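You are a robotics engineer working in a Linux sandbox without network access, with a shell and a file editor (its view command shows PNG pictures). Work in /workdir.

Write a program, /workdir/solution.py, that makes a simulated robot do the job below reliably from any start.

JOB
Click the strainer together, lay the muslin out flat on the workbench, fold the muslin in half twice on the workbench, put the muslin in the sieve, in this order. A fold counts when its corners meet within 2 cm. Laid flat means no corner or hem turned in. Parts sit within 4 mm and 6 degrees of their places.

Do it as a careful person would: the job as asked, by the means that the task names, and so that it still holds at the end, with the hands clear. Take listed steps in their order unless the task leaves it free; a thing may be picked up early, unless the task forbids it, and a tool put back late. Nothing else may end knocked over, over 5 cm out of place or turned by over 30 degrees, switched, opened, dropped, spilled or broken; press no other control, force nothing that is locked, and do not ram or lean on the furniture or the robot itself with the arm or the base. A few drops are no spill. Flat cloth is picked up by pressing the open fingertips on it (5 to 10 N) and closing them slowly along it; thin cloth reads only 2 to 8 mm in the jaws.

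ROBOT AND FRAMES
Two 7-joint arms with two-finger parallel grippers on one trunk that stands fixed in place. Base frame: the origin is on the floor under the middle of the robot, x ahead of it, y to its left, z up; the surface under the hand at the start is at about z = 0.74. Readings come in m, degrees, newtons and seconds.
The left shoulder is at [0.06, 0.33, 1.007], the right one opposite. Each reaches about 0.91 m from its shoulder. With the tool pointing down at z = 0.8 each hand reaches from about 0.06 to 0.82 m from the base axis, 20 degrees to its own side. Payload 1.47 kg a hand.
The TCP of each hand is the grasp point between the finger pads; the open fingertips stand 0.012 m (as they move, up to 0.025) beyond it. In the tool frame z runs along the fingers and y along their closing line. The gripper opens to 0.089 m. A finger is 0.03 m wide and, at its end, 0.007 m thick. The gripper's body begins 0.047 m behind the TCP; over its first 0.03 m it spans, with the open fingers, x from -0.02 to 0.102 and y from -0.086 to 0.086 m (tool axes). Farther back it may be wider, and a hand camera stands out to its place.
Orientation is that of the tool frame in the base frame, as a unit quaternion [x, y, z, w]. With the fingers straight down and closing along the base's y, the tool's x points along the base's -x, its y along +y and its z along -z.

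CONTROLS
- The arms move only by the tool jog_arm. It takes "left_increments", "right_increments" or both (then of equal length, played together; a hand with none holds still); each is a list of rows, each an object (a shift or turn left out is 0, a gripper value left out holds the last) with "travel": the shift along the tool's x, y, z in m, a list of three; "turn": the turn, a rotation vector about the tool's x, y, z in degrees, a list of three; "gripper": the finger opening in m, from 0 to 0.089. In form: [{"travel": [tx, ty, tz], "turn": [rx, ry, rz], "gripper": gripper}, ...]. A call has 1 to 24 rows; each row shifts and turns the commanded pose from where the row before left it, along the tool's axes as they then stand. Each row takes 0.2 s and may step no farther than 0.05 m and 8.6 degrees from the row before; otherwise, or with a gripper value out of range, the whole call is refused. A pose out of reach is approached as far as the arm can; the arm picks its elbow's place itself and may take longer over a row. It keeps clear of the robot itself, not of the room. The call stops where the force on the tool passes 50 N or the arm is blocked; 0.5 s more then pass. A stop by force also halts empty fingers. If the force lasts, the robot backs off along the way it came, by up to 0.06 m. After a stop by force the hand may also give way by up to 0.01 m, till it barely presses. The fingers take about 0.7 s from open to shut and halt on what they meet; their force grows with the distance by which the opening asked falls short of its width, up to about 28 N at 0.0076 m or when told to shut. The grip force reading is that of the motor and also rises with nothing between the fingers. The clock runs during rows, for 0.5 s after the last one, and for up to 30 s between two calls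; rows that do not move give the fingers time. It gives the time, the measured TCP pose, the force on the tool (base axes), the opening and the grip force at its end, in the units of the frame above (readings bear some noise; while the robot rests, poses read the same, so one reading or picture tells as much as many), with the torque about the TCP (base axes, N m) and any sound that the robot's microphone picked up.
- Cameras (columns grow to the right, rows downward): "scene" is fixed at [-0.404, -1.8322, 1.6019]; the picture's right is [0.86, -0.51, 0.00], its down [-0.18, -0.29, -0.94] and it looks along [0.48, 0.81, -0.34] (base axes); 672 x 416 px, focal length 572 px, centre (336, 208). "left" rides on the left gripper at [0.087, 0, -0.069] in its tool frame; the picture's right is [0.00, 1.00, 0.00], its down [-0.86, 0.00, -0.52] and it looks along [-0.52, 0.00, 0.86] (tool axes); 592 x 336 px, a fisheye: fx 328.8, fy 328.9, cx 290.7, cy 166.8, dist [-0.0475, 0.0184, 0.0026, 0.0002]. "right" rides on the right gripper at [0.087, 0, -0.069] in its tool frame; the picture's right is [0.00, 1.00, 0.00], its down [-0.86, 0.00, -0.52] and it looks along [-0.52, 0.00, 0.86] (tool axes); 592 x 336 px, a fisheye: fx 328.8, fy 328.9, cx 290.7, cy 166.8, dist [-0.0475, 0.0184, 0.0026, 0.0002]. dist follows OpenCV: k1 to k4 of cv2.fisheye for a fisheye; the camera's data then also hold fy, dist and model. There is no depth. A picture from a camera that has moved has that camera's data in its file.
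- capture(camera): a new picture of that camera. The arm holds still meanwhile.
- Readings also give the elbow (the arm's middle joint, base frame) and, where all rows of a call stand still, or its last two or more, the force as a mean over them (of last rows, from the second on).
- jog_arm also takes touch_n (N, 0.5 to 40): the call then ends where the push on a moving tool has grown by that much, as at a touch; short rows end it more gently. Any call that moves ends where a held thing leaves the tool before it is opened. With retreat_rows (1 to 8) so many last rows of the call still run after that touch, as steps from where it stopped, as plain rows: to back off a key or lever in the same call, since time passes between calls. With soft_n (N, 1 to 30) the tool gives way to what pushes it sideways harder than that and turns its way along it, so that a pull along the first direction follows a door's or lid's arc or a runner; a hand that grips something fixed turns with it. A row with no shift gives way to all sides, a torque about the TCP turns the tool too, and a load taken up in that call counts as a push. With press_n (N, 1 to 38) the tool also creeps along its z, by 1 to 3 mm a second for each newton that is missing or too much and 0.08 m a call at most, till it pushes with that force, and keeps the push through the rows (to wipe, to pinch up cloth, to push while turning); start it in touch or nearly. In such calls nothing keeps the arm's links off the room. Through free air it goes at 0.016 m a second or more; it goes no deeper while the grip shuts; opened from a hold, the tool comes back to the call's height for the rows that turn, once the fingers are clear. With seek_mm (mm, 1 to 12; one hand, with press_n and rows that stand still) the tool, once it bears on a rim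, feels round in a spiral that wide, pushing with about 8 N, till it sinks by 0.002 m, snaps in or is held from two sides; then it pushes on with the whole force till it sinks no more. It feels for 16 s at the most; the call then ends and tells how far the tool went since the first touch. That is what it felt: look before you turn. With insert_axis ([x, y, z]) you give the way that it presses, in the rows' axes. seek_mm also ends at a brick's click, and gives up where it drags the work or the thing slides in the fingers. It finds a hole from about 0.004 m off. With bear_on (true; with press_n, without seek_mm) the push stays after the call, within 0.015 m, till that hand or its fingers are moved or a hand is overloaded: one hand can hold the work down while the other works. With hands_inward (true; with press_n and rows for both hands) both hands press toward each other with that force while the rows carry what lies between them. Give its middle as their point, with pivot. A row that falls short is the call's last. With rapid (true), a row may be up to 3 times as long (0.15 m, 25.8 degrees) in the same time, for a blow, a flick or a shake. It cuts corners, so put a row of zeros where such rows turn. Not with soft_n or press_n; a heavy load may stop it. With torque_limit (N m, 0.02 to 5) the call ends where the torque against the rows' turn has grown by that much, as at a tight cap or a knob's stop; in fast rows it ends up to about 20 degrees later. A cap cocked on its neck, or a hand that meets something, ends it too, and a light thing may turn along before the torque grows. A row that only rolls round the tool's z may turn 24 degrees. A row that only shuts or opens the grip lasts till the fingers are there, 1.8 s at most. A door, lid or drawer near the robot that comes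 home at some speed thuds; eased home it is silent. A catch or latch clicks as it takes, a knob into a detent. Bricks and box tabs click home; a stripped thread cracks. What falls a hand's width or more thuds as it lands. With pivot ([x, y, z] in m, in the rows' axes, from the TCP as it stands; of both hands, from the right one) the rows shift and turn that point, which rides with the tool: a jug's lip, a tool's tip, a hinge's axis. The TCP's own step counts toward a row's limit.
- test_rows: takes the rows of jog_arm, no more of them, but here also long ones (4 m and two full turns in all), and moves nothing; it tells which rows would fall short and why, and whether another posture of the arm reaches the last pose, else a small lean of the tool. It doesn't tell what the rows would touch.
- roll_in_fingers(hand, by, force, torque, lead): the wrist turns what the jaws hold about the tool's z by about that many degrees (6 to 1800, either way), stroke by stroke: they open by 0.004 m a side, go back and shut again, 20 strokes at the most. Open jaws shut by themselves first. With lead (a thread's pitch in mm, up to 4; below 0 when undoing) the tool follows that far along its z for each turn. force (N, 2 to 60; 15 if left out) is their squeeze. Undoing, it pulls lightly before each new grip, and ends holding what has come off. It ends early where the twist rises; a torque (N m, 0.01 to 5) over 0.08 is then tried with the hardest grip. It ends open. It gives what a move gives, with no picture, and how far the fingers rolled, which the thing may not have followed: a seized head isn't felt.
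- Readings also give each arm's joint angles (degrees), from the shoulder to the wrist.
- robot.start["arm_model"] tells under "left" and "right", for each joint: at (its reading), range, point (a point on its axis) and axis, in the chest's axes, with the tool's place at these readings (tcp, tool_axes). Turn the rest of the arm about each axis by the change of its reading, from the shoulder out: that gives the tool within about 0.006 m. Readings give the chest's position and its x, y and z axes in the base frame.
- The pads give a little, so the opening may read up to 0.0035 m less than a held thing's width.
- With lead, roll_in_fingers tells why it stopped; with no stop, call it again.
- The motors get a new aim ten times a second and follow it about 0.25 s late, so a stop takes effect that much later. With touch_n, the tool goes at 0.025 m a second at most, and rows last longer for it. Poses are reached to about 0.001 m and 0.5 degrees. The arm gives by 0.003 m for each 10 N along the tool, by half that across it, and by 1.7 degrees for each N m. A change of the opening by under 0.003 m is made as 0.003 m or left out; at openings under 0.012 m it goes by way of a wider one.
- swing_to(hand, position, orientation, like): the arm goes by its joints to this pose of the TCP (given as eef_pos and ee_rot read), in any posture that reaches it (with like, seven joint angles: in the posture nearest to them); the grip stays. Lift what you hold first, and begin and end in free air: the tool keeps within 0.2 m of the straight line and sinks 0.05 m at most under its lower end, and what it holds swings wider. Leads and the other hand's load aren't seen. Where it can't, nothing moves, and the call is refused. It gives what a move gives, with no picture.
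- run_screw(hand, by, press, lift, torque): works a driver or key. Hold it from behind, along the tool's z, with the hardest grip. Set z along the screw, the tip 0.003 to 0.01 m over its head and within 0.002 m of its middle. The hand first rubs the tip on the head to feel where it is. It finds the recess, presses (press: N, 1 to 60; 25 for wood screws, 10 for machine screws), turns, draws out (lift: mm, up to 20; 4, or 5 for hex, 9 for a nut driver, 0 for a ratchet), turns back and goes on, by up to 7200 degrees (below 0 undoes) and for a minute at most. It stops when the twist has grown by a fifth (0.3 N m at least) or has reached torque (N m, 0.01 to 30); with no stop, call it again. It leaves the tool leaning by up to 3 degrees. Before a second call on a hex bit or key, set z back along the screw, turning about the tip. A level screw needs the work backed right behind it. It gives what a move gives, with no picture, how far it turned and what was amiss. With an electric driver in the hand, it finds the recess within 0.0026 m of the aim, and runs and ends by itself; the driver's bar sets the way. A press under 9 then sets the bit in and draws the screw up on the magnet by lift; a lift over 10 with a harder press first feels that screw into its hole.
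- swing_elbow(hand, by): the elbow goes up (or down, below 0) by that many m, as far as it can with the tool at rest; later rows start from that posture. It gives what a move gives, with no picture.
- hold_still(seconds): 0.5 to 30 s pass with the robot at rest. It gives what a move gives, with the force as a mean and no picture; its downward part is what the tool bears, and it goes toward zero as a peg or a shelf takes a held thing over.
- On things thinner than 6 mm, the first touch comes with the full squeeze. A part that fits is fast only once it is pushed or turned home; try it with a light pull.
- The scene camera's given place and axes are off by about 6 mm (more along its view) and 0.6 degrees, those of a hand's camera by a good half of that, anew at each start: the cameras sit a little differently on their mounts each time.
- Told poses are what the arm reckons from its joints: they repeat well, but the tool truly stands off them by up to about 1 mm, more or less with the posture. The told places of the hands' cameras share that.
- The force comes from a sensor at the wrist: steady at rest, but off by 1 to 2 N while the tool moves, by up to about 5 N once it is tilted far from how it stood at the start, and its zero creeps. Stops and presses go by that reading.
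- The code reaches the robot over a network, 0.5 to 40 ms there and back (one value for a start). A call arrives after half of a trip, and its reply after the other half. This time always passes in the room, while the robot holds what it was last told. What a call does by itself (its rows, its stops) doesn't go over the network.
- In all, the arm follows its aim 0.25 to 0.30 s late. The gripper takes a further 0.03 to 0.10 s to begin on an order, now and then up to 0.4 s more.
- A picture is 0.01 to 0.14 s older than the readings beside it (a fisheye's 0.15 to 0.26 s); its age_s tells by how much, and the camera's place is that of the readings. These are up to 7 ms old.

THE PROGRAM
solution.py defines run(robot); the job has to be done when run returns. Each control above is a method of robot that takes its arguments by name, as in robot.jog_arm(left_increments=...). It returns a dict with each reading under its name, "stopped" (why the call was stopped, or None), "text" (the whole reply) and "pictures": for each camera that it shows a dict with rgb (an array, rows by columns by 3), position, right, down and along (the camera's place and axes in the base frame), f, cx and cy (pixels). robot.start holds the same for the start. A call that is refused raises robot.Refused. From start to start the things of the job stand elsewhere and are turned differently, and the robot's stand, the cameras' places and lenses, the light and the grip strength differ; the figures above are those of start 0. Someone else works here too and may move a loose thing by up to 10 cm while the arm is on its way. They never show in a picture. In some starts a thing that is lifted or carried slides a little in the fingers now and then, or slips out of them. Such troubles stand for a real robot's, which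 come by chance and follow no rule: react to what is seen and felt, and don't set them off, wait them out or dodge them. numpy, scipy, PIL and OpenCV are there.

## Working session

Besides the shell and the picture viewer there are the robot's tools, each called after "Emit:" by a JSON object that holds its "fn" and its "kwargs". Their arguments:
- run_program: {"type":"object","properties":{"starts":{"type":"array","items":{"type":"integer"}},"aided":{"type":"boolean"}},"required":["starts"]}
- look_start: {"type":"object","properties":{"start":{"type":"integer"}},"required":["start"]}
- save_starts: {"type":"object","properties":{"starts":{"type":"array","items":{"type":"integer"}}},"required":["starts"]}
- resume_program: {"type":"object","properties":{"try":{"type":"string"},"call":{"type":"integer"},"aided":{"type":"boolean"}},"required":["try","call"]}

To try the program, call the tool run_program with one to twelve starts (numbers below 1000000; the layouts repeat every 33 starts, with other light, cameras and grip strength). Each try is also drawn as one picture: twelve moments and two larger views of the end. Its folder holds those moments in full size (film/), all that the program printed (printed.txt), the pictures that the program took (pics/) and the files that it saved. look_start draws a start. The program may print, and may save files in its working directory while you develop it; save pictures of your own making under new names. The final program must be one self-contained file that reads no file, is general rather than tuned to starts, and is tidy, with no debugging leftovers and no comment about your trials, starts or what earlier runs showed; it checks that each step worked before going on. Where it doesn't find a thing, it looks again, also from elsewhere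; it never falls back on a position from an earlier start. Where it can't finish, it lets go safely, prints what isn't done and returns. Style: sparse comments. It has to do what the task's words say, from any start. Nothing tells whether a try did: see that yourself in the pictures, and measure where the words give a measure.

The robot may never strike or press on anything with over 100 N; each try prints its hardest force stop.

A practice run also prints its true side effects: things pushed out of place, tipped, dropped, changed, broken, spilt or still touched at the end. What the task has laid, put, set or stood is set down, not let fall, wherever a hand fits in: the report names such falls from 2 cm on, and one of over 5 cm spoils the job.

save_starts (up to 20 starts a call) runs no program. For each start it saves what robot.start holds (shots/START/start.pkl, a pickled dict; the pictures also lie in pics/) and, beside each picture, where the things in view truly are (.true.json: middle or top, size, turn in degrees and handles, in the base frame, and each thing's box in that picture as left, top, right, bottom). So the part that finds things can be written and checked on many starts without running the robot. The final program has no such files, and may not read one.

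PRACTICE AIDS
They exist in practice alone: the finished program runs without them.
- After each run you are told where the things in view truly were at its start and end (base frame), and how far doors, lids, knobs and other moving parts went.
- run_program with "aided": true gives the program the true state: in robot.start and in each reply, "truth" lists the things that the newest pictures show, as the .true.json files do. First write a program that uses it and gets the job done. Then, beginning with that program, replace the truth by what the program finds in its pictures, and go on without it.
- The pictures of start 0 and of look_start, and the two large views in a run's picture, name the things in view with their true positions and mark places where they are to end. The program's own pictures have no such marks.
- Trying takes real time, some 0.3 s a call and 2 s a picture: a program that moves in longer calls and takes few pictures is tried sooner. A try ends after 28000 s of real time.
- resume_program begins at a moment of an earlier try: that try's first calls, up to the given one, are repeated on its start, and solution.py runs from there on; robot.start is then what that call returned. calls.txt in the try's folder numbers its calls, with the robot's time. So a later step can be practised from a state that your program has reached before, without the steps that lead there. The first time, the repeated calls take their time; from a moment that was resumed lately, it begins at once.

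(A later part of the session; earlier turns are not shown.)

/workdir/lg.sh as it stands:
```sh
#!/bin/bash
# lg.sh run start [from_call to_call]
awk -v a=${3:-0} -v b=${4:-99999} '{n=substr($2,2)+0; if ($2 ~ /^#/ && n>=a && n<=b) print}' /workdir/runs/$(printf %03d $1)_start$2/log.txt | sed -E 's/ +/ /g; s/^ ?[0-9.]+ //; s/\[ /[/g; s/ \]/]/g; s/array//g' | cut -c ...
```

```bash
cd /workdir; cat src/f_build.py
```

```text
# ---------------------------------------------------------------- the strainer

Move = namedtuple('Move', 'pick place goal socket')


def carried(pose, body, goal):
    """Where the hand is once the body that it holds has come to the goal."""
    T = goal.R @ body.R.T
    return Pose(goal.p + T @ (pose.p - body.p), T @ pose.R, pose.opening)


def riding(body, start, end):
    """Where the held body is once the hand has gone from start to end."""
    T = end.R @ start.R.T
    return Body(body.kind, end.p + T @ (body.p - start.p), T @ body.R)


def holds(part, heights, width, depth, normal, yaws, pitches, slack=0.016):
    """Hand poses about points on the part's axis, with the fingertips so deep beyond them."""
    for height, yaw, pitch in lattice(heights, yaws, pitches):
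        R = ori(yaw, pitch)
        sine, cosine = R[:, 0] @ normal, -R[:, 2] @ normal
        if cosine > (0.5 if normal is UP else 0.85):
            x = -0.012 * sine
            z = tip(width) - (depth - (0.015 - abs(x)) * abs(sine)) / cosine
            yield Pose(part.place([0, 0, height]) - R @ [x, 0, z], R, min(width + slack, OPEN))


def grasps(part):
    """Holds that are exact enough to put the part into its socket."""
    if part.tilt < 10:
        turns = range(0, 360, 15), (0, 12, 24, -12)
    else:
        turns = heading(part.axis) + np.array([0, 180]), (-24, -18, -10, 0, 15, 30, 45, 52, 58, 64)
    if part.kind is LEG:
        shape = ([0.052], 0.022, 0.018, part.axis) if part.tilt < 45 else ([0.048], 0.022, 0.0085, UP)
    else:
        shape = ([0.027], 0.015, 0.008, part.axis) if part.tilt < 70 else ([0.0125], 0.030, 0.009, UP)
    return list(holds(part, *shape, *turns))


def rough_grasps(part):
    """Holds that only serve to get a fallen part out of a tight place."""
    across, pitches = heading(part.axis) + np.array([0, 180]), (-18, -10, 0, 15, 30)
    if part.kind is PLUG:
        return list(holds(part, [0.016], 0.034, 0.007, UP, across[0] + np.arange(0, 360, 30), pitches, 0.010))
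    return [*holds(part, (0.020, 0.034, 0.048, 0.060, 0.072), 0.022, 0.005, UP, across, pitches, 0.009),
            *holds(part, [0.041], 0.082, 0.005, UP, across + 90, pitches)]


class Assembly:
    """The right hand brings the basin to the middle and watches it; the left one clicks the parts into it."""

    def __init__(self, rig, bench):
        self.rig, self.bench, self.arm = rig, bench, rig.left
        self.reference = None

    def run(self):
        bench = self.bench
        for step in self.free_basin, self.fetch_basin:
            attempt(self.rig, step, 4, lambda: bench.find_basin(self.rig.right, bench.basin.p))
        attempt(self.rig, lambda: self.locate_basin(calibrate=True), 3)
        if len(bench.parts) < len(SOCKETS):
            attempt(self.rig, self.look_again, 3)
        for _ in range(16):
            if len(bench.filled) < len(SOCKETS):
                attempt(self.rig, self.next_part, 6, self.look_again)
        if len(bench.filled) < len(SOCKETS):
            raise Failed('not all parts are in')
        attempt(self.rig, self.locate_basin, 3)
        attempt(self.rig, self.mount_tray, 6, self.look_again)

    def look_again(self):
        bench = self.bench
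        for shift in np.roll((0, -0.14, 0.15), bench.searches):
            views = bench.survey(shift) + [self.rig.right.look()]
            views += [self.arm.look(look_pose(xyz(bench.basin.p, BENCH), 0.40, yaw, -10)) for yaw in (70, 180)]
            trays = [find_square(TRAY, views, foot, 'xyzuvw') for foot in (BOARD, BENCH + 0.045, BENCH + 0.08)]
            bench.tray = max(filter(None, trays), key=lambda tray: tray.match, default=bench.tray)
            if norm(bench.tray.p - bench.basin.p) > 0.2:
                bench.basin = find_square(BASIN, views[-3:], BENCH, 'xyw') or bench.basin
            bench.take_stock(views)
            if len(bench.parts) + len(bench.filled) == len(SOCKETS) and any(trays):
                break
            bench.searches += 1
        if norm(bench.tray.p - bench.basin.p) > 0.2:
            self.locate_basin()

    def locate_basin(self, calibrate=False):
        """Measures the basin from above and notes how the watching camera sees it there."""
        bench = self.bench
        before = self.rig.right.look(look_pose(bench.basin.p, 0.47, 270, -40))
        near = (find_square(BASIN, [before], BENCH, 'xyw') or bench.basin).p
        basin = not calibrate and find_square(BASIN, self.arm.look_round(near, 0.20, (-85, 85)), BENCH, 'xyw')
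        if basin:
            bench.basin = basin
        else:
            bench.find_basin(self.arm, near)
        self.reference = bench.basin, before
        check(bench.basin)  #D
        if norm(self.watched_basin().p - bench.basin.p) > 0.002:
            raise Failed('the basin does not stand still')

    def watched_basin(self):
        return follow(*self.reference, self.rig.right.look(), [self.bench.tray]) or self.bench.basin

    def room_for_basin(self):
        """How far toward the left hand the basin can slide."""
        bench = self.bench
        bench.map_obstacles(but=bench.basin)
        ahead = lattice(np.linspace(-0.115, 0.115, 24), [0.120, 0.130], [0.004])
        goal = np.array([bench.front + 0.135, min(bench.basin.p[1], 0.03), BENCH])
        while bench.overlap(ahead + goal)[-1] < 0 and goal[1] < 0.03:
            goal[1] += 0.005
        return Body(BASIN, goal, np.eye(3))

    def clear_of_parts(self):
        """The place near the basin's own where it is farthest from the parts that lie about."""
        bench = self.bench
        bench.map_obstacles(but=bench.basin)
        foot = lattice(*[np.linspace(-0.11, 0.11, 23)] * 2, [0.004])
        spots = [p for p in bench.basin.p + lattice([0, 0.05], [-0.06, 0, 0.06], [0]) if bench.overlap(foot + p)[0] < 0]
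        best = max(spots, key=lambda p: min(np.abs(p - part.centre).max() for part in bench.parts), default=bench.basin.p)
        return Body(BASIN, best, np.eye(3))

    def free_basin(self):
        """Draws the basin out from under the muslin where that hangs over its wall; the right hand holds the cloth."""
        bench, arm = self.bench, self.rig.right
        if (point := bench.draped()) is None:
            return
        away = heading(point - bench.basin.p)
        away -= wrap(away - bench.basin.yaw, 90)
        hold = fingers_at(xyz(point + toward(away) * 0.032, BENCH + 0.012), ori(180 + wrap(away, 180), -12))
        arm.travel(raised(hold, 0.06)._replace(opening=0.07))
        arm.move(hold._replace(opening=None), step=0.005, touch_n=4)
        arm.move(*[arm.pose._replace(opening=opening) for opening in np.r_[np.linspace(0.07, 0, 8), 0, 0]])
        log('free', arm.opening), snap('right')  #D
        if arm.opening > 0.001:
            arm.move(raised(hold, 0.04), step=0.01)
        else:
            arm.move(raised(hold, -0.016), step=0.004, touch_n=4)
            arm.press(15, bear_on=True)
        snap('right')  #D
        back = bench.basin.moved(-0.05 * toward(away), -UP * (bench.basin.yaw - wrap(bench.basin.yaw, 90)))
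        drag(self.arm, bench.basin, back)
        snap('right')  #D
        park(self.arm)
        arm.move(hold._replace(p=hold.p + toward(away) * 0.02), step=0.01)
        arm.grip(0.04)
        arm.move(raised(arm.pose, 0.08))
        arm.look(look_pose(point, 0.25, 180, -5)), snap('right')  #D
        bench.find_basin(arm, back.p)
        if bench.draped() is not None:
            raise Failed('the muslin still hangs on the basin')

    def fetch_basin(self, goal=None):
        goal = goal or self.room_for_basin()
        park(self.arm)
        drag(self.rig.right, self.bench.basin, goal)
        self.bench.basin = goal

    def cost(self, pose):
        lean, yaw = lean_and_yaw(pose.R)
        wrist = pose.p - pose.R[:, 2] * WRIST
        if norm(lean) > 74 or wrist[0] < 0.14 or wrist[1] < self.bench.basin.p[1] - 0.15:
            return np.inf
        strain = max(0, abs(wrap(yaw - self.arm.outward(pose.p))) - 110)
        return self.bench.tightness(pose) + 0.3 * norm(lean) + 0.012 * lean @ lean + 0.3 * strain

    def usable(self, poses):
        """The poses that the hand can take, with their costs, the easiest first."""
        rated = [(cost + max(0, 10 - self.arm.posture(pose)[5]), pose) for pose in poses
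                 if (cost := self.cost(pose)) < np.inf and self.arm.reaches(pose, raised(pose, 0.08))]
        return sorted(rated, key=lambda pair: pair[0])

    def plan(self, part, picks, goals):
        """The easiest way within reach to bring the part to one of the goals, given as (cost, body, socket)."""
        options = []
        for cost, pick in picks[:60]:
            for extra, goal, socket in goals:
                place = carried(pick, part, goal)
                twist = np.diff([wrap(lean_and_yaw(pose.R)[1] - self.arm.outward(pose.p)) for pose in (pick, place)])[0]
                options.append((cost + extra + self.cost(place) + 0.08 * abs(twist), Move(pick, place, goal, socket)))
        options.sort(key=lambda pair: pair[0])
        return next((m for cost, m in options if cost < np.inf and self.arm.reaches(m.place, raised(m.place, 0.08))), None)

    def plan_direct(self, part):
        places = self.bench.basin.place(SOCKETS)
        sockets = [0] if part.kind is PLUG else [i for i in (1, 3, 2, 4) if i not in self.bench.filled]
        upright = turn(swing(part.axis, UP)) @ part.R
        picks = self.usable(grasps(part)) if part.tilt < 100 else []
        for choice in [[i] for i in sockets] if part.tilt < 10 else [sockets]:
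            goals = [(0, Body(part.kind, places[i], spin(a) @ upright), i) for i in choice for a in range(0, 360, 15)]
            if move := self.plan(part, picks, goals):
                return move
        return None

    def plan_by_way(self, part):
        """Puts the part down again, where and how it can then go straight in if that is possible."""
        tilt = max(t for t in part.kind.rests if t <= 90)
        spots = self.bench.free_spots(part.centre, 0.6 * part.kind.length)
        picks = self.usable(grasps(part))
        for spot in spots[:30:2] if picks else ():
            goals = [laid(part, spot, tilt, direction) for direction in range(0, 360, 30)]
            goals = [(self.usable([onward.pick])[0][0], goal, None) for goal in goals if (onward := self.plan_direct(goal))]
            if move := self.plan(part, picks, goals):
                return move
        tilt = min(part.kind.rests, key=lambda rest: abs(rest - part.tilt))
        spots = sorted((p for p in spots if norm(p - part.centre) > 0.05), key=lambda p: abs(norm(p - self.arm.shoulder) - 0.6))
        goals = [laid(part, spot, tilt, direction) for spot in spots[:3] for direction in range(0, 360, 45)]
        goals = [(-10 * len(self.usable(grasps(goal))), goal, None) for goal in goals]
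        return self.plan(part, picks or self.usable(rough_grasps(part)), goals)

    def plan_part(self, part, planners):
        self.bench.map_obstacles(but=part)
        return next(filter(None, (planner(part) for planner in planners)), None)

    def choose_part(self):
        bench = self.bench
        queue = sorted(bench.parts, key=lambda part: (part.tilt > 10, part.kind is LEG, norm(part.p - bench.basin.p)))
        planners = self.plan_direct, self.plan_by_way
        return next((part for planner in planners for part in queue if self.plan_part(part, [planner])), None)

    def next_part(self):
        bench, arm = self.bench, self.arm
        if self.room_for_basin().p[1] > bench.basin.p[1] + 0.04:
            self.fetch_basin()
            self.locate_basin()
        guess = self.choose_part()
        if guess is None and any(0.11 < np.abs(part.centre - bench.basin.p).max() < 0.2 for part in bench.parts):
            self.fetch_basin(self.clear_of_parts())
            self.locate_basin()
            guess = self.choose_part()
        if guess is None:
            raise Failed('no further part is seen within reach')
        arm.loosen()
        part = refit_part(guess, arm.look_round(guess.centre, 0.15, (-80, 80)), [bench.tray], bench.supports(guess))
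        if part is None:
            raise Failed(f'the {guess.kind.name} is not where it was seen')
        check(part)  #D
        bench.parts[bench.parts.index(guess)] = part
        gaps = norm((bench.basin.place(SOCKETS) - part.p)[:, :2])
        if gaps.min() < 0.004 and part.tilt < 10 and (part.kind is LEG) == (gaps.argmin() > 0):
            bench.parts.remove(part)
            self.push_on(xyz(part.p, BENCH + SOCKETS[0, 2] + part.kind.length))
            return bench.filled.add(gaps.argmin())
        move = self.plan_part(part, [self.plan_direct, self.plan_by_way])
        if move is None:
            raise Failed(f'the {part.kind.name} cannot be gripped')
        log('plan', part.kind.name, move.socket, [(pose.p, round(norm(lean_and_yaw(pose.R)[0])), round(lean_and_yaw(pose.R)[1]), self.bench.tightness(pose)) for pose in move[:2]])  #D
        move = self.pick(part, move, [bench.tray])
        bench.parts.remove(part)
        if move.socket is None:
            self.set_down(part, move)
            bench.parts.append(move.goal)
        else:
            self.insert(part, move)

    def pick(self, body, move, blockers):
        """Grips the body; gives the move as it is with the hold that was got."""
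        arm, pose = self.arm, move.pick
        if norm(lean_and_yaw(pose.R)[0]) > 35 and arm.reaches(raised(pose, 0.16)):
            arm.unwind()
            with suppress(Failed):
                arm.swing_to(raised(pose, 0.16))
        arm.travel(raised(pose, 0.07)._replace(opening=OPEN))
        seen = fit(body, [arm.look()], 'xy', (12, 5, 2.5), blockers)
        log('before pick', (seen.p - body.p) * 1000, seen.match)  #D
        if seen.match < 0.22 or norm(seen.p - body.p) > 0.006:
            raise Failed(f'the {body.kind.name} has moved')
        arm.grip(pose.opening)
        if arm.move(raised(pose, 0.05), pose, step=0.005, touch_n=6) and arm.p[2] > pose.p[2] + 0.005:
            arm.move(raised(pose, 0.07))
            raise Failed(f'the fingers met something over the {body.kind.name}')
        arm.grip(0)
        log('picked', arm.opening)  #D
        if not arm.holding:
            raise Failed(f'the {body.kind.name} is not in the fingers')
        pose = raised(pose, arm.p[2] - pose.p[2])
        return move._replace(pick=pose, place=carried(pose, body, move.goal))

    def carry(self, body, move, above):
        """Carries the body gently: low, round tall things, and away from where it would be lost if it fell."""
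        bench, arm = self.bench, self.arm
        load = body.kind.points if body.kind is not TRAY else lattice(*[np.linspace(-0.112, 0.112, 12)] * 2, [0])
        load = np.r_[(body.place(load) - move.pick.p) @ move.pick.R, hand_points(0.02)]
        straight = arm.between(move.pick, move.place._replace(opening=None), 0.012)
        sideways = np.cross(UP, move.place.p - move.pick.p)
        sideways /= max(norm(sideways), 0.25)
        phase = np.linspace(0, np.pi, len(straight))
        ways = []
        for bow, skew in lattice(np.linspace(-0.15, 0.15, 11), np.linspace(-0.06, 0.06, 5)):
            aside = bow * np.sin(phase) + skew * np.sin(2 * phase)
            path = [pose._replace(p=pose.p + sideways * by) for pose, by in zip(straight, aside)]
            lift = np.array([max(bench.overlap(load @ pose.R.T + pose.p)[2] + 0.020, 0.015) for pose in path])
            places = np.array([pose.p for pose in path])
            risk = np.interp(places[:, 0] - bench.front, [0, 0.04, 0.16], [57, 6, 1])
            if body.kind is not TRAY:
                risk += np.interp(np.abs((places - bench.tray.p) @ bench.tray.R)[:, :2].max(1), [0.11, 0.16], [12, 0])
            lift[0], lift[-1] = max(lift[0], arm.p[2] - move.pick.p[2]), max(lift[-1], above)
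            lift = ndimage.maximum_filter1d(lift, 5, mode='nearest')
            ways.append((((lift + 0.01) * risk)[1:] @ norm(np.diff(places, axis=0)), list(map(raised, path, lift))))
        ways.sort(key=lambda way: way[0])
        path = next((path for _, path in ways if arm.reaches(*path[2:-2:2])), ways[0][1])
        log('carry', [(pose.p * 1000).round().astype(int).tolist() for pose in path[::4]])  #D
        try:
            arm.move(*path, raised(straight[-1], above), step=0.018)
        except Short:
            arm.unwind()
            arm.travel(raised(straight[-1], above))
        if not arm.holding:
            raise Failed(f'the {body.kind.name} slipped out')

    def release(self, pose):
        self.arm.grip(pose.opening)
        self.arm.move(raised(self.arm.pose, 0.075), step=0.025)

    def set_down(self, body, move):
        self.carry(body, move, 0.020)
        self.arm.move(raised(move.place, -0.004)._replace(opening=None), step=0.002, touch_n=3)
        self.release(move.place)

    def set_aside(self, move):
        """Takes the part away from its socket and stands it on the bench."""
        self.arm.move(raised(move.place, 0.052)._replace(opening=None), step=0.01)
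        for spot in self.bench.free_spots(np.array([0.58, 0.3, BENCH]), 0.035):
            goals = [(0, Body(move.goal.kind, xyz(spot, BENCH), spin(a) @ move.goal.R), None) for a in range(0, 360, 30)]
            if aside := self.plan(move.goal, [(0, move.place)], goals):
                return self.set_down(move.goal, aside)

    def bring(self, body, move, above):
        """Carries the body over its place on the basin, and follows the basin if that has shifted."""
        bench = self.bench
        for _ in range(3):
            self.carry(body, move, above)
            if body.kind is TRAY:
                bench.tray = riding(body, move.pick, self.arm.pose)
            basin = self.watched_basin()
            check(basin, 'watched at hover'), check(riding(body, move.pick, self.arm.pose), 'in hand')  #D
            place = carried(move.place, bench.basin, basin)
            body, move = move.goal, Move(move.place, place, riding(move.goal, move.place, place), move.socket)
            bench.basin = basin
            bench.map_obstacles(but=bench.tray if body.kind is TRAY else None)
            if norm(move.place.p - move.pick.p) < 0.008:
                break
            above += 0.012
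        return move

    def insert(self, part, move):
        arm, rig = self.arm, self.rig
        move = self.bring(part, move, 0.052)
        seat = move.place._replace(opening=None)
        rig.snapped = False
        arm.move(raised(seat, 0.042 if part.kind is LEG else 0.026), step=0.01)
        arm.move(seat, step=0.004, touch_n=4)
        log('first stop', (arm.p - seat.p) * 1000)  #D
        for force, options in (9, {}), (18, {}), (18, {'seek_mm': 6}):
            if not rig.snapped:
                arm.press(force, 8, **options)
        log('pressed', (arm.p - seat.p) * 1000, rig.snapped)  #D
        if arm.p[2] > seat.p[2] + 0.004 and not rig.snapped:
            self.set_aside(move)
            raise Failed(f'the {part.kind.name} did not go in')
        self.release(move.place)
        if not rig.snapped:
            self.push_on(self.watched_basin().place(SOCKETS[move.socket]) + UP * part.kind.length)
        if not rig.snapped:
            raise Failed(f'the {part.kind.name} did not click')
        self.bench.filled.add(move.socket)

    def push_on(self, point):
        """Pushes a part home with the shut fingers and checks that its top is then at this point."""
        arm = self.arm
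        pose = arm.leaned(point, ori(self.bench.basin.yaw + 90), tip(0), 0.06)
        arm.travel(raised(pose, 0.04)._replace(opening=0))
        if touched := arm.move(raised(pose, -0.006), step=0.004, touch_n=4):
            arm.press(22, 8)
        proud = arm.p[2] - pose.p[2]
        log('push_on', touched, round(proud, 4), self.rig.snapped)  #D
        arm.move(raised(arm.pose, 0.055), step=0.015)
        if not touched or abs(proud) > 0.004:
            raise Failed('a part is not home')

    def mount_tray(self):
        """The tray slips over the pegs of the legs; it is on when it stands square over the basin at its height."""
        bench, arm = self.bench, self.arm
        for _ in range(3):
            arm.loosen()
            views = arm.look_round(bench.tray.p, 0.24, (-85, 85))
            tray = bench.tray = find_square(TRAY, views, bench.tray.p[2], 'xyzuvw') or bench.tray
            bench.basin = self.watched_basin()
            seat = Body(TRAY, bench.basin.p + UP * TRAY_SEAT, spin(tray.yaw - wrap(tray.yaw - bench.basin.yaw, 90)))
            check(tray), check(bench.basin)  #D
            if tray.match and norm(tray.place(SOCKETS) - seat.place(SOCKETS)).max() < 0.008:
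                return self.push_on(seat.p + UP * MESH)
            self.put_tray_on(tray)
        raise Failed('the tray is not on the legs')

    def put_tray_on(self, tray):
        bench, arm = self.bench, self.arm
        bench.map_obstacles(but=tray)
        picks = [Pose(tray.place(toward(a) * 0.11 + UP * 0.048), tray.R @ ori(a + flip, pitch), 0.03)
                 for a in range(0, 360, 90) for flip in (90, -90) for pitch in (0, 15)]
        goals = [(0, Body(TRAY, bench.basin.p + UP * TRAY_SEAT, spin(a) @ bench.basin.R), None) for a in range(0, 360, 90)]
        move = self.plan(tray, self.usable(picks), goals)
        if move is None:
            raise Failed('the tray cannot be gripped')
        move = self.bring(tray, self.pick(tray, move, []), 0.026)
        held = riding(move.goal, move.place, arm.pose)
        seen = fit(held, [arm.look(), self.rig.right.look()], reaches=(14, 7, 3, 2))
        check(seen, 'seen in hand')  #D
        if seen.match > 0.5 and norm(seen.place(SOCKETS) - held.place(SOCKETS)).max() > 0.004:
            held = seen
        seat = carried(arm.pose, held, move.goal)
        arm.move(raised(seat, 0.020), step=0.004)
        arm.move(seat, step=0.003, touch_n=5)
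        log('tray stop', (arm.p - seat.p) * 1000)  #D
        self.release(move.place)
        bench.tray = move.goal


def laid(part, spot, tilt, direction):
    """The part resting on the bench at this spot, turned no more than that takes."""
    goal = resting(part.kind, spot, tilt, direction, BENCH + 0.001)
    level = turn(np.cross(UP, toward(heading(part.axis))) * (tilt - part.tilt))
    return Body(part.kind, goal.p, spin(direction - heading(part.axis)) @ level @ part.R)


def park(arm):
    arm.travel(Pose(np.array([0.36, arm.shoulder[1] * 1.3, BENCH + 0.26]), ori(180), OPEN))


def drag(arm, body, goal):
    """Slides the basin, or the tray with all that is under it, over the bench by the wall on the arm's side."""
    yaw, side = wrap(body.yaw, 90), np.sign(arm.shoulder[1])
    body = Body(body.kind, body.p, spin(yaw))
    wall = (body.kind.points[-1] + [0, -0.002, 0.008]) * [0, side, 1]
    for pitch in (0, 15, -15):
        hold = Pose(body.place(wall), ori(yaw + 90 - 90 * side, pitch), 0.036)
        if arm.reaches(hold, carried(hold, body, goal)):
            break
    arm.travel(raised(hold, 0.09)._replace(opening=OPEN))
    seen = fit(body, [arm.look()], 'xy', (12, 5, 2.5))
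    log('before drag', (seen.p - body.p) * 1000, seen.match)  #D
    if seen.match < 0.25 or norm((seen.p - body.p) * [0.4, 1, 1]) > 0.008:
        raise Failed(f'the {body.kind.name} has moved')
    arm.move(raised(hold, 0.026))
    if arm.move(hold, step=0.005, touch_n=6):
        raise Failed(f'the fingers met the {body.kind.name}')
    arm.grip(0)
    if not arm.holding or arm.opening > 0.009:
        raise Failed(f'the wall of the {body.kind.name} is not in the fingers')
    along_front = Body(body.kind, xyz([min(body.p[0], goal.p[0]), (goal if goal.p[0] > body.p[0] else body).p[1]], goal.p[2]), goal.R)
    arm.move(*[carried(hold, body, place)._replace(opening=None) for place in (along_front, goal)], step=0.015)
    arm.grip(hold.opening)
    arm.move(raised(arm.pose, 0.08))


def let_go(rig):
    """Sets down whatever the hands hold, and lifts them clear."""
    for arm in rig.left, rig.right:
        if arm.holding:
            with suppress(Short):
                arm.move(raised(arm.pose, BENCH + 0.027 - arm.p[2]), step=0.005, touch_n=3)
        if arm.p[2] < BENCH + 0.19:
            arm.grip(min(OPEN, arm.opening + 0.014))
            try:
                arm.move(raised(arm.pose, 0.08), step=0.02)
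            except Short:
                arm.unwind()


def attempt(rig, step, times, recover=None):
    """Does the step; after a failure it lets go, recovers and tries again."""
    for turn_number in range(times):
        try:
            if turn_number:
                let_go(rig)
                recover and recover()
            return step()
        except Failed as trouble:
            if turn_number == times - 1:
                raise
            print(f'trying again: {trouble}')
```

```bash
cd /workdir; W=170 ./lg.sh 84 168 267 365 | grep -v '^#[0-9]* \. r' | head -120
```

```text
#267 . l [0.5418 0.0949 0.7967] [-123 -87 155 37 144 -85 -59] F [-0.1, -0.2, -0.9] g 0.0376 0.0 
#268 . l [0.5425 0.0966 0.861] [-120 -75 153 51 144 -81 -62] F [-0.5, 0.1, -1.6] g 0.0376 0.2 
#272 . l [0.4773 0.0364 0.9394] [-138 -43 174 60 176 -78 -92] F [-0.1, -0.2, -0.6] g 0.0884 0.1 
#272 !! ['left hand out of reach, approached as far as the arm can: row 11 (row 11: joint 3, 5 at its end (1 is at the shoulder); short by 0.011 m and 8.0 degre']
#273 . l [0.4653 0.0955 0.9999] [-141 -31 172 70 176 -79 -97] F [-0.2, -0.3, -0.4] g 0.0884 0.0 
#274 . l [0.4203 0.3294 1.0696] [0 -23 0 123 0 80 0] F [-0.3, -0.3, -0.7] g 0.0884 0.1 
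#275 . l [0.4687 0.029 0.9399] [11 10 27 111 -5 61 89] F [-0.3, 0.2, -0.7] g 0.0884 0.0 
#278 . l [0.4695 0.0295 0.9401] [-1 11 40 111 -8 61 -80] F [0.1, 0.0, -0.7] g 0.0884 0.1 
#280 CHECK basin [0.471 0.031 0.758] err [0.4 0.5 0.] tilt 0/0 yaw 0.5 m 0.89
#283 . l [0.6497 0.4014 0.9903] [-23 26 21 81 -9 75 -79] F [-0.2, -0.1, -1.1] g 0.0884 0.1 
#286 . l [0.6499 0.4019 0.9912] [-3 24 -5 81 2 75 84] F [0.3, -0.1, -1.0] g 0.0884 0.0 
#290 CHECK tray [0.651 0.402 0.773] err [0.1 -0.3 -0.3] tilt 0/0 yaw -0.1 m 1.00
#290 CHECK basin [0.471 0.031 0.758] err [-0.1 0.7 0.] tilt 0/0 yaw 0.6 m 0.49
#291 . l [0.7589 0.3783 0.8679] [-3 56 -2 48 2 76 73] F [-0.2, 0.0, -0.7] g 0.0884 0.1 
#293 before pick [0.0663 2.3151 0.] 0.8194444444444444
#294 . l [0.7578 0.3792 0.8654] [-3 56 -2 49 2 75 73] F [-0.2, -0.3, -0.7] g 0.03 0.1 
#295 . l [0.7581 0.3779 0.7979] [-3 60 -2 54 2 66 73] F [-0.2, -0.2, -0.5] g 0.03 0.0 {'touch_n': 6}
#296 . l [0.7581 0.3777 0.7979] [-3 60 -2 53 2 67 73] F [-0.5, -0.1, -0.2] g 0.0048 26.8 
#296 picked 0.0048
#296 carry [[759, 379, 829], [700, 360, 835], [647, 338, 835], [603, 310, 835], [570, 275, 836], [549, 233, 844], [536, 185, 848], [528, 135, 896], [521, 84, 900], [511, 
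#297 . l [0.5423 0.2095 0.8454] [4 14 11 121 -4 45 58] F [-0.4, 0.3, -2.7] g 0.0048 26.5 
#298 . l [0.4762 -0.0672 0.8979] [24 25 23 97 -12 60 54] F [-0.2, -0.2, -2.8] g 0.0048 26.9 
#299 . l [0.4724 -0.079 0.8889] [25 27 24 96 -12 59 53] F [-0.5, 0.1, -2.7] g 0.0048 26.7 
#301 CHECK basin [0.47 0.028 0.758] err [-1.1 -2.5 0.] tilt 0/0 yaw 1.2 m 0.46 watched at hover
#301 CHECK tray [0.471 0.031 0.864] err [-0.8 1. 1.2] tilt 0/1 yaw -0.4 m 0.00 in hand
#305 CHECK tray [0.472 0.03 0.862] err [-0.2 0.1 -1.4] tilt 1/1 yaw -0.3 m 0.87 seen in hand
#306 . l [0.4708 -0.082 0.8862] [26 28 23 96 -13 60 55] F [-0.5, -0.4, -2.6] g 0.0048 27.2 
#307 . l [0.4712 -0.0813 0.8722] [25 29 25 96 -15 59 56] F [-0.3, -0.1, -2.8] g 0.0048 26.6 {'touch_n': 5}
#307 tray stop [0.0447 0.6075 5.8749]
#308 . l [0.4713 -0.0815 0.8726] [24 29 25 97 -15 58 56] F [-0.1, -0.1, -0.8] g 0.03 0.0 
#309 . l [0.4711 -0.0814 0.9474] [24 25 26 90 -12 68 54] F [-0.7, -0.1, -1.1] g 0.03 0.1 
#310 . l [0.47 0.0272 1.0566] [19 6 19 95 -2 79 87] F [-0.6, -0.4, -0.7] g 0.0888 0.2 
#313 . l [0.4702 0.0271 1.0566] [12 7 26 95 -3 79 -83] F [0.0, -0.3, -1.0] g 0.0888 0.0 
#317 CHECK tray [0.472 0.028 0.84] err [-0.2 -0.4 0.1] tilt 0/0 yaw -0.1 m 0.98
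#317 CHECK basin [0.476 0.032 0.758] err [3.9 3.2 0.] tilt 0/0 yaw -2.8 m 0.53
#318 . l [0.5819 0.0296 0.9332] [15 29 19 85 -10 68 -53] F [-0.4, -0.1, -0.8] g 0.0888 0.1 
#320 before pick [-1.0762 0.156 0.] 0.6973684210526315
#321 . l [0.5817 0.0298 0.9337] [15 29 19 85 -10 68 -53] F [-0.6, -0.2, -0.8] g 0.0296 0.0 
#322 . l [0.5817 0.0292 0.8642] [16 32 18 91 -12 58 -52] F [-0.1, -0.1, -0.5] g 0.0296 0.1 {'touch_n': 6}
#323 . l [0.5816 0.0293 0.8641] [16 32 18 91 -12 58 -52] F [-0.8, 0.2, -0.5] g 0.0052 27.3 
#323 picked 0.0052
#323 carry [[582, 29, 897]]
#324 . l [0.5863 0.0291 0.89] [15 32 19 88 -11 62 -55] F [-0.1, -0.2, -2.9] g 0.0048 26.9 
#326 CHECK basin [0.47 0.026 0.758] err [-1.6 -2.7 0.] tilt 0/0 yaw 1.0 m 0.47 watched at hover
#326 CHECK tray [0.476 0.031 0.866] err [-0.6 0.4 0.9] tilt 0/1 yaw -0.3 m 0.00 in hand
#330 CHECK tray [0.477 0.031 0.863] err [-0.5 0.3 -1.7] tilt 1/1 yaw -0.2 m 0.89 seen in hand
#331 . l [0.5809 0.0307 0.8844] [15 31 19 90 -11 61 -52] F [0.0, -0.1, -2.7] g 0.0048 25.9 
#332 . l [0.5796 0.0299 0.871] [15 32 18 91 -11 59 -51] F [-0.7, -0.2, -3.2] g 0.0052 26.7 {'touch_n': 5}
#332 tray stop [-0.688 -0.1811 6.9193]
#333 . l [0.5795 0.03 0.8714] [15 31 18 92 -11 58 -51] F [0.0, -0.3, -0.8] g 0.03 0.1 
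#334 . l [0.5789 0.0298 0.9464] [15 27 19 86 -10 69 -52] F [-0.3, -0.5, -0.7] g 0.03 0.0 
#335 . l [0.4698 0.0264 1.0562] [12 6 27 95 -3 78 -82] F [-0.3, -0.4, -0.4] g 0.0888 0.0 
#338 . l [0.4705 0.0266 1.0558] [20 6 18 95 -2 79 87] F [-0.3, -0.6, -1.0] g 0.0888 0.1 
#342 CHECK tray [0.471 0.027 0.84] err [-0.1 0. 0.1] tilt 0/0 yaw -0.2 m 0.98
#342 CHECK basin [0.474 0.031 0.758] err [4.2 3.8 0.] tilt 0/0 yaw -2.7 m 0.55
#343 . l [0.5808 0.0302 0.9349] [8 30 28 86 -14 68 -50] F [0.2, -0.2, -0.5] g 0.0888 0.1 
#345 before pick [-1.3933 0.8895 0.] 0.8607594936708861
#346 . l [0.5809 0.0298 0.9345] [8 30 28 86 -14 68 -49] F [0.0, -0.1, -0.4] g 0.0296 0.1 
#347 . l [0.5812 0.0304 0.8646] [9 34 27 92 -17 59 -48] F [0.1, -0.4, -0.7] g 0.0296 0.1 {'touch_n': 6}
#348 . l [0.5811 0.0303 0.8646] [9 34 27 92 -17 59 -48] F [-0.4, -0.2, -0.6] g 0.0048 26.4 
#348 picked 0.0048
#348 carry [[581, 30, 897]]
#349 . l [0.5841 0.0292 0.8909] [8 33 28 89 -16 63 -51] F [-0.6, -0.5, -2.8] g 0.0048 26.6 
#351 CHECK basin [0.475 0.031 0.758] err [4.4 4.3 0.] tilt 0/0 yaw -3.3 m 0.56 watched at hover
#351 CHECK tray [0.474 0.031 0.867] err [-1. 0.7 0.9] tilt 0/0 yaw 0.4 m 0.00 in hand
#355 CHECK tray [0.474 0.03 0.865] err [-0.8 0.2 -1.4] tilt 0/0 yaw 0.5 m 0.87 seen in hand
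#356 . l [0.5857 0.029 0.8844] [8 33 27 89 -17 62 -51] F [-0.4, -0.5, -3.0] g 0.0048 27.1 
#357 . l [0.5853 0.029 0.8765] [9 34 27 89 -17 61 -51] F [0.0, -0.3, -1.8] g 0.0048 26.7 {'touch_n': 5}
#357 tray stop [-0.0252 0.1577 11.9291]
#358 . l [0.5854 0.0289 0.8766] [9 34 27 89 -17 61 -51] F [-0.1, -0.2, -0.5] g 0.03 0.0 
#359 . l [0.5853 0.029 0.9515] [9 30 28 82 -14 71 -53] F [-0.2, -0.5, -0.8] g 0.03 0.1 
#359 PRINT trying again: the tray is not on the legs
#360 . l [0.4253 0.118 1.0967] [22 -3 17 99 -15 95 117] F [0.2, -0.1, -1.1] g 0.0888 0.1 
#361 . l [0.4184 0.1223 1.1036] [22 -4 17 99 -15 96 124] F [-0.1, -0.2, -1.1] g 0.0888 0.0 
#364 . l [0.5953 0.2107 1.1015] [16 21 10 70 -27 98 109] F [0.2, -0.4, -0.6] g 0.0888 0.1 
```

```bash
cd /workdir; cat src/a_base.py | sed -n 1,149p; cat raw.py; python3 raw.py 84 168:290 168:317 168:351 36:312
```

```text
"""Clicks the strainer together, lays the muslin flat, folds it twice and puts it in the sieve."""
from collections import namedtuple
from contextlib import suppress
from functools import cache, cached_property
from itertools import permutations, product

import cv2
import numpy as np
from scipy import ndimage
from scipy.spatial.transform import Rotation

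HANDS = ('left', 'right')
BENCH = 0.74
BOARD = BENCH + 0.009
OPEN = 0.089
UP = np.array([0.0, 0.0, 1.0])
DOWN = np.diag([-1.0, 1.0, -1.0])
WRIST = 0.247
CAMERA = np.array([0.087, 0.0, -0.069])


class Failed(Exception):
    """A step did not work."""


class Short(Failed):
    """An arm did not get where it was sent."""


# ---------------------------------------------------------------- geometry

def norm(v):
    return np.linalg.norm(v, axis=-1)


def unit(v):
    v = np.asarray(v, float)
    return v / np.maximum(norm(v), 1e-12)[..., None]


def xyz(p, z):
    p = np.asarray(p, float)[..., :2]
    return np.concatenate([p, np.broadcast_to(z, p.shape[:-1])[..., None]], -1)


def heading(v):
    return np.degrees(np.arctan2(v[1], v[0]))


def toward(degrees):
    return np.array([np.cos(np.radians(degrees)), np.sin(np.radians(degrees)), 0.0])


def wrap(degrees, period=360):
    return (degrees + period / 2) % period - period / 2


def turn(vector):
    return cv2.Rodrigues(np.radians(np.asarray(vector, float)))[0]


def turn_of(R):
    return Rotation.from_matrix(R).as_rotvec(degrees=True)


def spin(degrees):
    return turn(UP * degrees)


def swing(a, b):
    """Rotation vector of the shortest turn from direction a to direction b."""
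    axis = np.cross(a, b)
    return unit(axis) * np.degrees(np.arctan2(norm(axis), np.dot(a, b)))


def ori(yaw, pitch=0.0, roll=0.0):
    return spin(yaw) @ DOWN @ turn([0, pitch, 0]) @ turn([roll, 0, 0])


def tip(opening):
    """How far the fingertips stand beyond the TCP."""
    return np.sqrt(0.055 ** 2 - (0.0355 - (OPEN - opening) / 2) ** 2) - 0.030


def lattice(*axes):
    return np.stack(np.meshgrid(*axes, indexing='ij'), -1).reshape(-1, len(axes)).astype(float)


def cylinder(radius, *heights):
    return np.array([toward(a) * radius + UP * z for z in heights for a in range(0, 360, 15)])


def slab(half, *heights):
    return lattice([-half, half], [-half, half], heights)


class Kind:
    """A sort of part: convex pieces about its z axis, its colour, and the tilts it can rest at."""

    def __init__(self, name, colour, pieces, rests=(0,)):
        self.name, self.colour, self.pieces, self.rests = name, colour, pieces, rests
        self.points = np.concatenate(pieces)
        self.length = self.points[:, 2].max()


BASIN = Kind('basin', 'blue', [slab(0.110, 0, 0.036)])
TRAY = Kind('tray', 'green', [slab(0.112, 0.014, 0.048)])
LEG = Kind('leg', 'white', [cylinder(0.008, 0, 0.022), cylinder(0.011, 0.022, 0.070), cylinder(0.0055, 0.070, 0.082)],
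           (0, 90))
PLUG = Kind('plug', 'red', [cylinder(0.008, 0, 0.010), cylinder(0.015, 0.010, 0.015), cylinder(0.0075, 0.015, 0.034)],
            (0, 52, 113))
PLANK = Kind('board', 'tan', [lattice([-0.1825, 0.1825], [-0.125, 0.125], [0.008, 0.009])])
HAND = Kind('hand', None, [lattice([-0.02, 0.02], [-0.06, 0.06], [-0.05, 0.03]), cylinder(0.075, -0.12, -0.32),
                           lattice([-0.03, 0.125], [-0.095, 0.095], [-0.04, -0.13])])
RINGS = np.array([[-0.157, -0.097, 0], [-0.157, 0, 0], [-0.157, 0.097, 0], [-0.109, -0.051, 0], [-0.109, 0.051, 0]])
SOCKETS = np.r_[[[0, 0, 0.006]], slab(0.082, 0.006)]
TRAY_SEAT = 0.076
MESH = 0.018
SIDE = 0.33


class Body:
    def __init__(self, kind, p, R, match=0.0):
        self.kind, self.p, self.R, self.match = kind, np.asarray(p, float), R, match

    def place(self, points):
        return np.asarray(points) @ self.R.T + self.p

    def moved(self, shift=(0, 0, 0), vector=(0, 0, 0)):
        T = turn(vector)
        return Body(self.kind, self.centre + shift + T @ (self.p - self.centre), T @ self.R, self.match)

    @property
    def centre(self):
        return self.p + self.axis * self.kind.length / 2

    @property
    def axis(self):
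        return self.R[:, 2]

    @property
    def tilt(self):
        return np.degrees(np.arccos(np.clip(self.axis[2], -1, 1)))

    @property
    def yaw(self):
        return heading(self.R[:, 0])


# raw.py run start:id ...
import sys,glob,pickle,cv2,numpy as np
n=int(sys.argv[1]); ims=[]
for a in sys.argv[2:]:
    s,i=a.split(':'); f=glob.glob('runs/%03d_start%s/cap_%03d_*.pkl'%(n,s,int(i)))[0]
    im=np.ascontiguousarray(np.array(pickle.load(open(f,'rb'))[0]['rgb'])[...,::-1].astype(np.uint8)); im=cv2.resize(im,(592,336))
    cv2.putText(im,a,(5,20),0,0.6,(0,255,255),2); ims.append(im)
W=3 if len(ims)>4 else 2
while len(ims)%W: ims.append(ims[0]*0)
cv2.imwrite('tmp/a.png',np.vstack([np.hstack(ims[i:i+W]) for i in range(0,len(ims),W)]))
```

```bash
cd /workdir; cat src/c_find.py
```

```text
CELL = 0.002
CORNER = np.array([0.10, -0.80])
GRID = np.moveaxis(np.mgrid[:460, :860], 0, -1) * CELL + CORNER


def cell_of(points):
    """Column and row of places on the bench in the maps."""
    return ((np.asarray(points)[..., :2] - CORNER) / CELL)[..., ::-1]


def disc(radius):
    n = 2 * round(radius / CELL) + 1
    return cv2.getStructuringElement(cv2.MORPH_ELLIPSE, (n, n))


def top_views(views, colour, z, blockers=(), flattest=0.5):
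    """Each view's colour as a map of the plane at height z; nan where it is not seen."""
    maps = []
    points = xyz(GRID[::4, ::4] + 1.5 * CELL, z)
    for view in views:
        uv = np.dstack([view.project(points), unit(view.pose()[0] - points)[..., 2]]).astype(np.float32)
        u, v, steep = cv2.split(cv2.resize(uv, GRID.shape[1::-1]))
        shown = (cv2.remap(view.visible(blockers), u, v, cv2.INTER_LINEAR) > 0.99) & (steep > flattest)
        maps.append(np.where(shown, cv2.remap(getattr(view, colour), u, v, cv2.INTER_LINEAR), np.nan))
    return np.array(maps, np.float32)


def agreed(maps, least=1, unseen=0.0):
    """The lowest value among the views, so that glare and things at other heights drop out."""
    return np.where(np.isfinite(maps).sum(0) >= least, np.fmin.reduce(maps), np.float32(unseen))


def depth_in(mask):
    return cv2.distanceTransform(np.uint8(mask), cv2.DIST_L2, 5) * CELL


def patches(mask, radius):
    """The parts of the mask that have room for a disc of this radius, parted at their necks."""
    mask = ndimage.binary_fill_holes(cv2.morphologyEx(np.uint8(mask), cv2.MORPH_CLOSE, disc(0.004)))
    cores, count = ndimage.label(depth_in(mask) > radius)
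    distance, nearest = ndimage.distance_transform_edt(cores == 0, CELL, return_indices=True)
    owner = cores[tuple(nearest)] * mask * (distance < radius + 0.08)
    return [ndimage.binary_propagation(cores == i, mask=owner == i) for i in range(1, count + 1)]


def peaks(score, floor, apart, most):
    score, found = score.copy(), []
    while len(found) < most and score.max() > floor:
        found.append(GRID[np.unravel_index(score.argmax(), score.shape)])
        score[norm(GRID - found[-1]) < apart] = floor
    return found


def match_pattern(maps, pattern, yaws, penalty=0.0):
    """Score, yaw and place at which the maps best show the pattern's (high, low) pairs of regions."""
    count = np.isfinite(maps[:, ::2, ::2]).sum(0)
    seen, known = np.float32(np.nansum(maps[:, ::2, ::2], 0) / np.maximum(count, 1)), np.float32(count > 0)
    offsets = xyz(np.moveaxis(np.mgrid[-62:63, -62:63], 0, -1) * 2 * CELL, 0)
    tries = []
    for yaw in yaws:
        score = -penalty
        for pair in pattern(offsets @ spin(yaw)):
            high, low, n_high, n_low = (cv2.filter2D(image, -1, region / region.sum(), borderType=cv2.BORDER_CONSTANT)
                                        for image in (seen, known) for region in pair)
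            score = score + high * n_low - low * n_high
        tries.append((score.max(), yaw, GRID[::2, ::2][np.unravel_index(score.argmax(), score.shape)]))
    return max(tries)


def find_square(kind, views, foot, freedom, blockers=()):
    """The basin or the tray, standing at about the given height."""
    def pattern(q):
        out = np.abs(q).max(-1)
        return [(np.abs(out - 0.106) < 0.008, np.abs(out - 0.126) < 0.008)]

    maps = top_views(views, kind.colour, foot + kind.length - 0.004, blockers)
    score, yaw, xy = match_pattern(maps, pattern, range(-45, 45, 5))
    body = fit(Body(kind, xyz(xy, foot), spin(yaw)), views, freedom, (14, 8, 4, 2.5, 2), blockers)
    return body if score > 0.12 and body.match > 0.2 else None


def follow(basin, before, after, blockers):
    """Where the basin has gone between two pictures from one place, going by the look of its rim."""
    side = lattice(np.arange(0.101, 0.116, 0.0015), np.arange(-0.11, 0.11, 0.005), [BASIN.length])
    rim = np.concatenate([side @ spin(a) for a in range(0, 360, 90)])
    wanted = sample(before.detail, before.project(basin.place(rim)))
    visible = after.visible(blockers)

    def rated(body):
        uv = after.project(body.place(rim))
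        shown = sample(visible, uv) > 0.99
        likeness = unit(wanted[shown]) @ unit(sample(after.detail, uv[shown]))
        return Body(BASIN, body.p, body.R, likeness * min(1, shown.mean() / 0.3))

    def climb(body):
        for step in (0.002, 0.002, 0.001, 0.001, 0.0005, 0.0003):
            moves = lattice(*[[-step, 0, step]] * 3)
            body = max((rated(body.moved(xyz(m, 0), UP * m[2] * 500)) for m in moves), key=lambda b: b.match)
        return body

    starts = [basin]
    if rough := find_square(BASIN, [after], BENCH, 'xyw', blockers):
        rough = Body(BASIN, rough.p, spin(basin.yaw + wrap(rough.yaw - basin.yaw, 90)))
        shifts = lattice(np.arange(-4, 5, 2), np.arange(-24, 25, 2), [0]) / 1000
        starts.append(max((rated(rough.moved(rough.R @ shift)) for shift in shifts), key=lambda b: b.match))
    best = max(map(climb, starts), key=lambda b: b.match)
    return best if best.match > 0.45 else None


def find_board(views, tray, basin):
    """The board near the tray; whatever is much paler than wood is left out."""
    def pattern(q):
        out = (np.abs(q) - PLANK.points[-1])[..., :2].max(-1)
        ring = norm(q[:, :, None] - RINGS).min(-1)
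        return [(np.abs(out + 0.008) < 0.007, np.abs(out - 0.008) < 0.007), ((ring > 0.019) & (ring < 0.026), ring < 0.017)]

    maps = top_views(views, 'tan', BOARD + 0.003, [tray, basin])
    away = ramp(norm(GRID[::2, ::2] - tray.p[:2]), 0.2, 1.2)
    score, yaw, xy = match_pattern(np.where(maps < 0.99, maps, np.nan), pattern, range(-60, 61, 3), away)
    return fit(Body(PLANK, xyz(xy, BENCH), spin(yaw)), views, 'xyw', (5, 2.5), [tray, basin]) if score > 0.15 else None


def find_rim(views, axis, within, span, blockers):
    """Where the bench ends along x (axis 0) or y (axis 1): the straight edge that all views put in one place."""
    steps = 0
    for colour in ('tone', 'pale'):
        maps = np.moveaxis(top_views(views, colour, BENCH, blockers), 1 + axis, 1)
        across = CORNER[1 - axis] + CELL * np.arange(maps.shape[2])
        maps = maps[:, :, (across > span[0]) & (across < span[1])]
        steps = steps + np.abs(ndimage.gaussian_filter(maps, (0, 1, 6), (0, 1, 0), truncate=2.5))
    seen = np.isfinite(steps).sum(0) > 1
    score = np.sqrt(np.minimum(agreed(steps, 2), 0.2)).sum(1) / (seen.sum(1) + 10)
    along = CORNER[axis] + CELL * np.arange(len(score))
    i = np.where((along > within[0]) & (along < within[1]), score, 0).argmax()
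    a, b, c = score[i - 1:i + 2] ** 2
    if b < 0.01:
        raise Failed('the edge of the workbench is not seen')
    log('rim', np.round(score[i], 2), np.round(np.where((along > within[0]) & (along < within[1]) & (abs(along - along[i]) > 0.008), score, 0).max(), 2))  #D
    return along[i] + CELL * np.clip((c - a) / max(4 * b - 2 * a - 2 * c, 1e-9), -1, 1)


def coverage(body, views, blockers):
    """How well the body's colour fills its silhouette and stops there."""
    scores = []
    for view in views:
        inside = np.zeros(view.rgb.shape[:2], np.uint8)
        for piece in body.kind.pieces:
            fill_hull(inside, view.project(body.place(piece)), 1)
        shown = view.visible(blockers) > 0
        if (shown & (inside > 0)).sum() > max(60, 0.7 * inside.sum()):
            colour = view.plastic if body.kind is LEG else view.red
            width = 2 * round(0.008 * view.f[0] / norm(view.pose()[0] - body.centre)) + 3
            around = cv2.dilate(inside, np.ones((width, width))) > cv2.dilate(inside, np.ones((3, 3)))
            scores.append(colour[shown & (inside > 0)].mean() - colour[shown & around].sum() / inside.sum())
    return np.mean(scores) if scores else 0.0


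def resting(kind, xy, tilt, direction, support):
    R = turn(np.cross(UP, toward(direction)) * tilt)
    return Body(kind, xyz(xy[:2] - R[:2, 2] * kind.length / 2, support - (kind.points @ R[2]).min()), R)


def best_fit(guesses, views, blockers):
    """The guess that fits best when slid about on its support; its match then includes the coverage."""
    bodies = [fit(guess, views, 'xyw' if guess.tilt > 1 else 'xy', (8, 4, 2), blockers) for guess in guesses]
    for body in bodies:
        body.match += coverage(body, views, blockers)
    return max(bodies, key=lambda body: body.match)


def find_parts(kind, views, blockers, floor):
    """All loose legs or plugs that the views show, the surest first."""
    def apart(a, b):
        first, second = (part.place(np.linspace(0, UP * kind.length, 12)) for part in (a, b))
        return norm(first[:, None] - second).min() > 0.014

    found, low = [], np.float32(cv2.dilate(floor, disc(0.02)) < BENCH + 0.04)
    for z in (BENCH + 0.078, BENCH + 0.018) if kind is LEG else (BENCH + 0.018,):
        seen = agreed(top_views(views, 'plastic' if kind is LEG else 'red', z, blockers), 2)
        smooth = cv2.GaussianBlur(seen, (0, 0), 2.5)
        labels = ndimage.label(smooth > 0.1)[0]
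        score = (smooth - 1.5 * cv2.GaussianBlur(seen, (0, 0), 14)) * low
        for xy in peaks(score, 0.12, 0.03, 30):
            blob = GRID[labels == sample(labels, np.round(cell_of(xy)))]
            if np.ptp(blob, axis=0).max() > 0.2 or any(norm(xyz(xy, z) - other.centre) < 0.025 for other in found):
                continue
            if kind is PLUG:
                attitudes = [(tilt, a) for tilt in kind.rests for a in range(0, 360 if tilt else 1, 60)]
            elif z > BENCH + 0.05:
                attitudes = [(0, 0)]
            else:
                xy = blob.mean(0)
                along = heading(np.linalg.svd(blob - xy, full_matrices=False)[2][0])
                attitudes = [(90, along), (90, along + 180)]
            support = min(sample(floor, cell_of(xy)), BOARD)
            body = best_fit([resting(kind, xy, *attitude, support) for attitude in attitudes], views, blockers)
            if body.match > (0.55 if body.tilt < 1 else 0.85) and sample(low, cell_of(body.centre)):
                found.append(body)
    found.sort(key=lambda body: -body.match)
    return [a for i, a in enumerate(found) if all(apart(a, b) for b in found[:i])]


def refit_part(part, views, blockers, supports):
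    """The part as close views show it, or None if it is no longer there."""
    kind, xy, along = part.kind, part.centre, heading(part.axis)
    if kind is PLUG:
        attitudes = [(tilt, along + a) for tilt in kind.rests for a in range(0, 360 if tilt else 1, 45)]
    else:
        attitudes = [(0, 0)] if part.tilt < 30 else [(90, along), (90, along + 180)]
    best = best_fit([resting(kind, xy, *a, z) for a in attitudes for z in supports], views, blockers)
    best = best_fit([best], views, blockers)
    free = fit(best, views, 'xyzuvw' if best.tilt > 1 else 'xyz', (8, 4, 2), blockers)
    free.match += coverage(free, views, blockers)
    log('refit', best.centre, round(best.tilt), round(best.match, 2), 'free', free.centre, round(free.tilt), round(free.match, 2))  #D
    best = free if free.match > best.match + 0.25 else best
    return best if best.match > 0.55 else None
```

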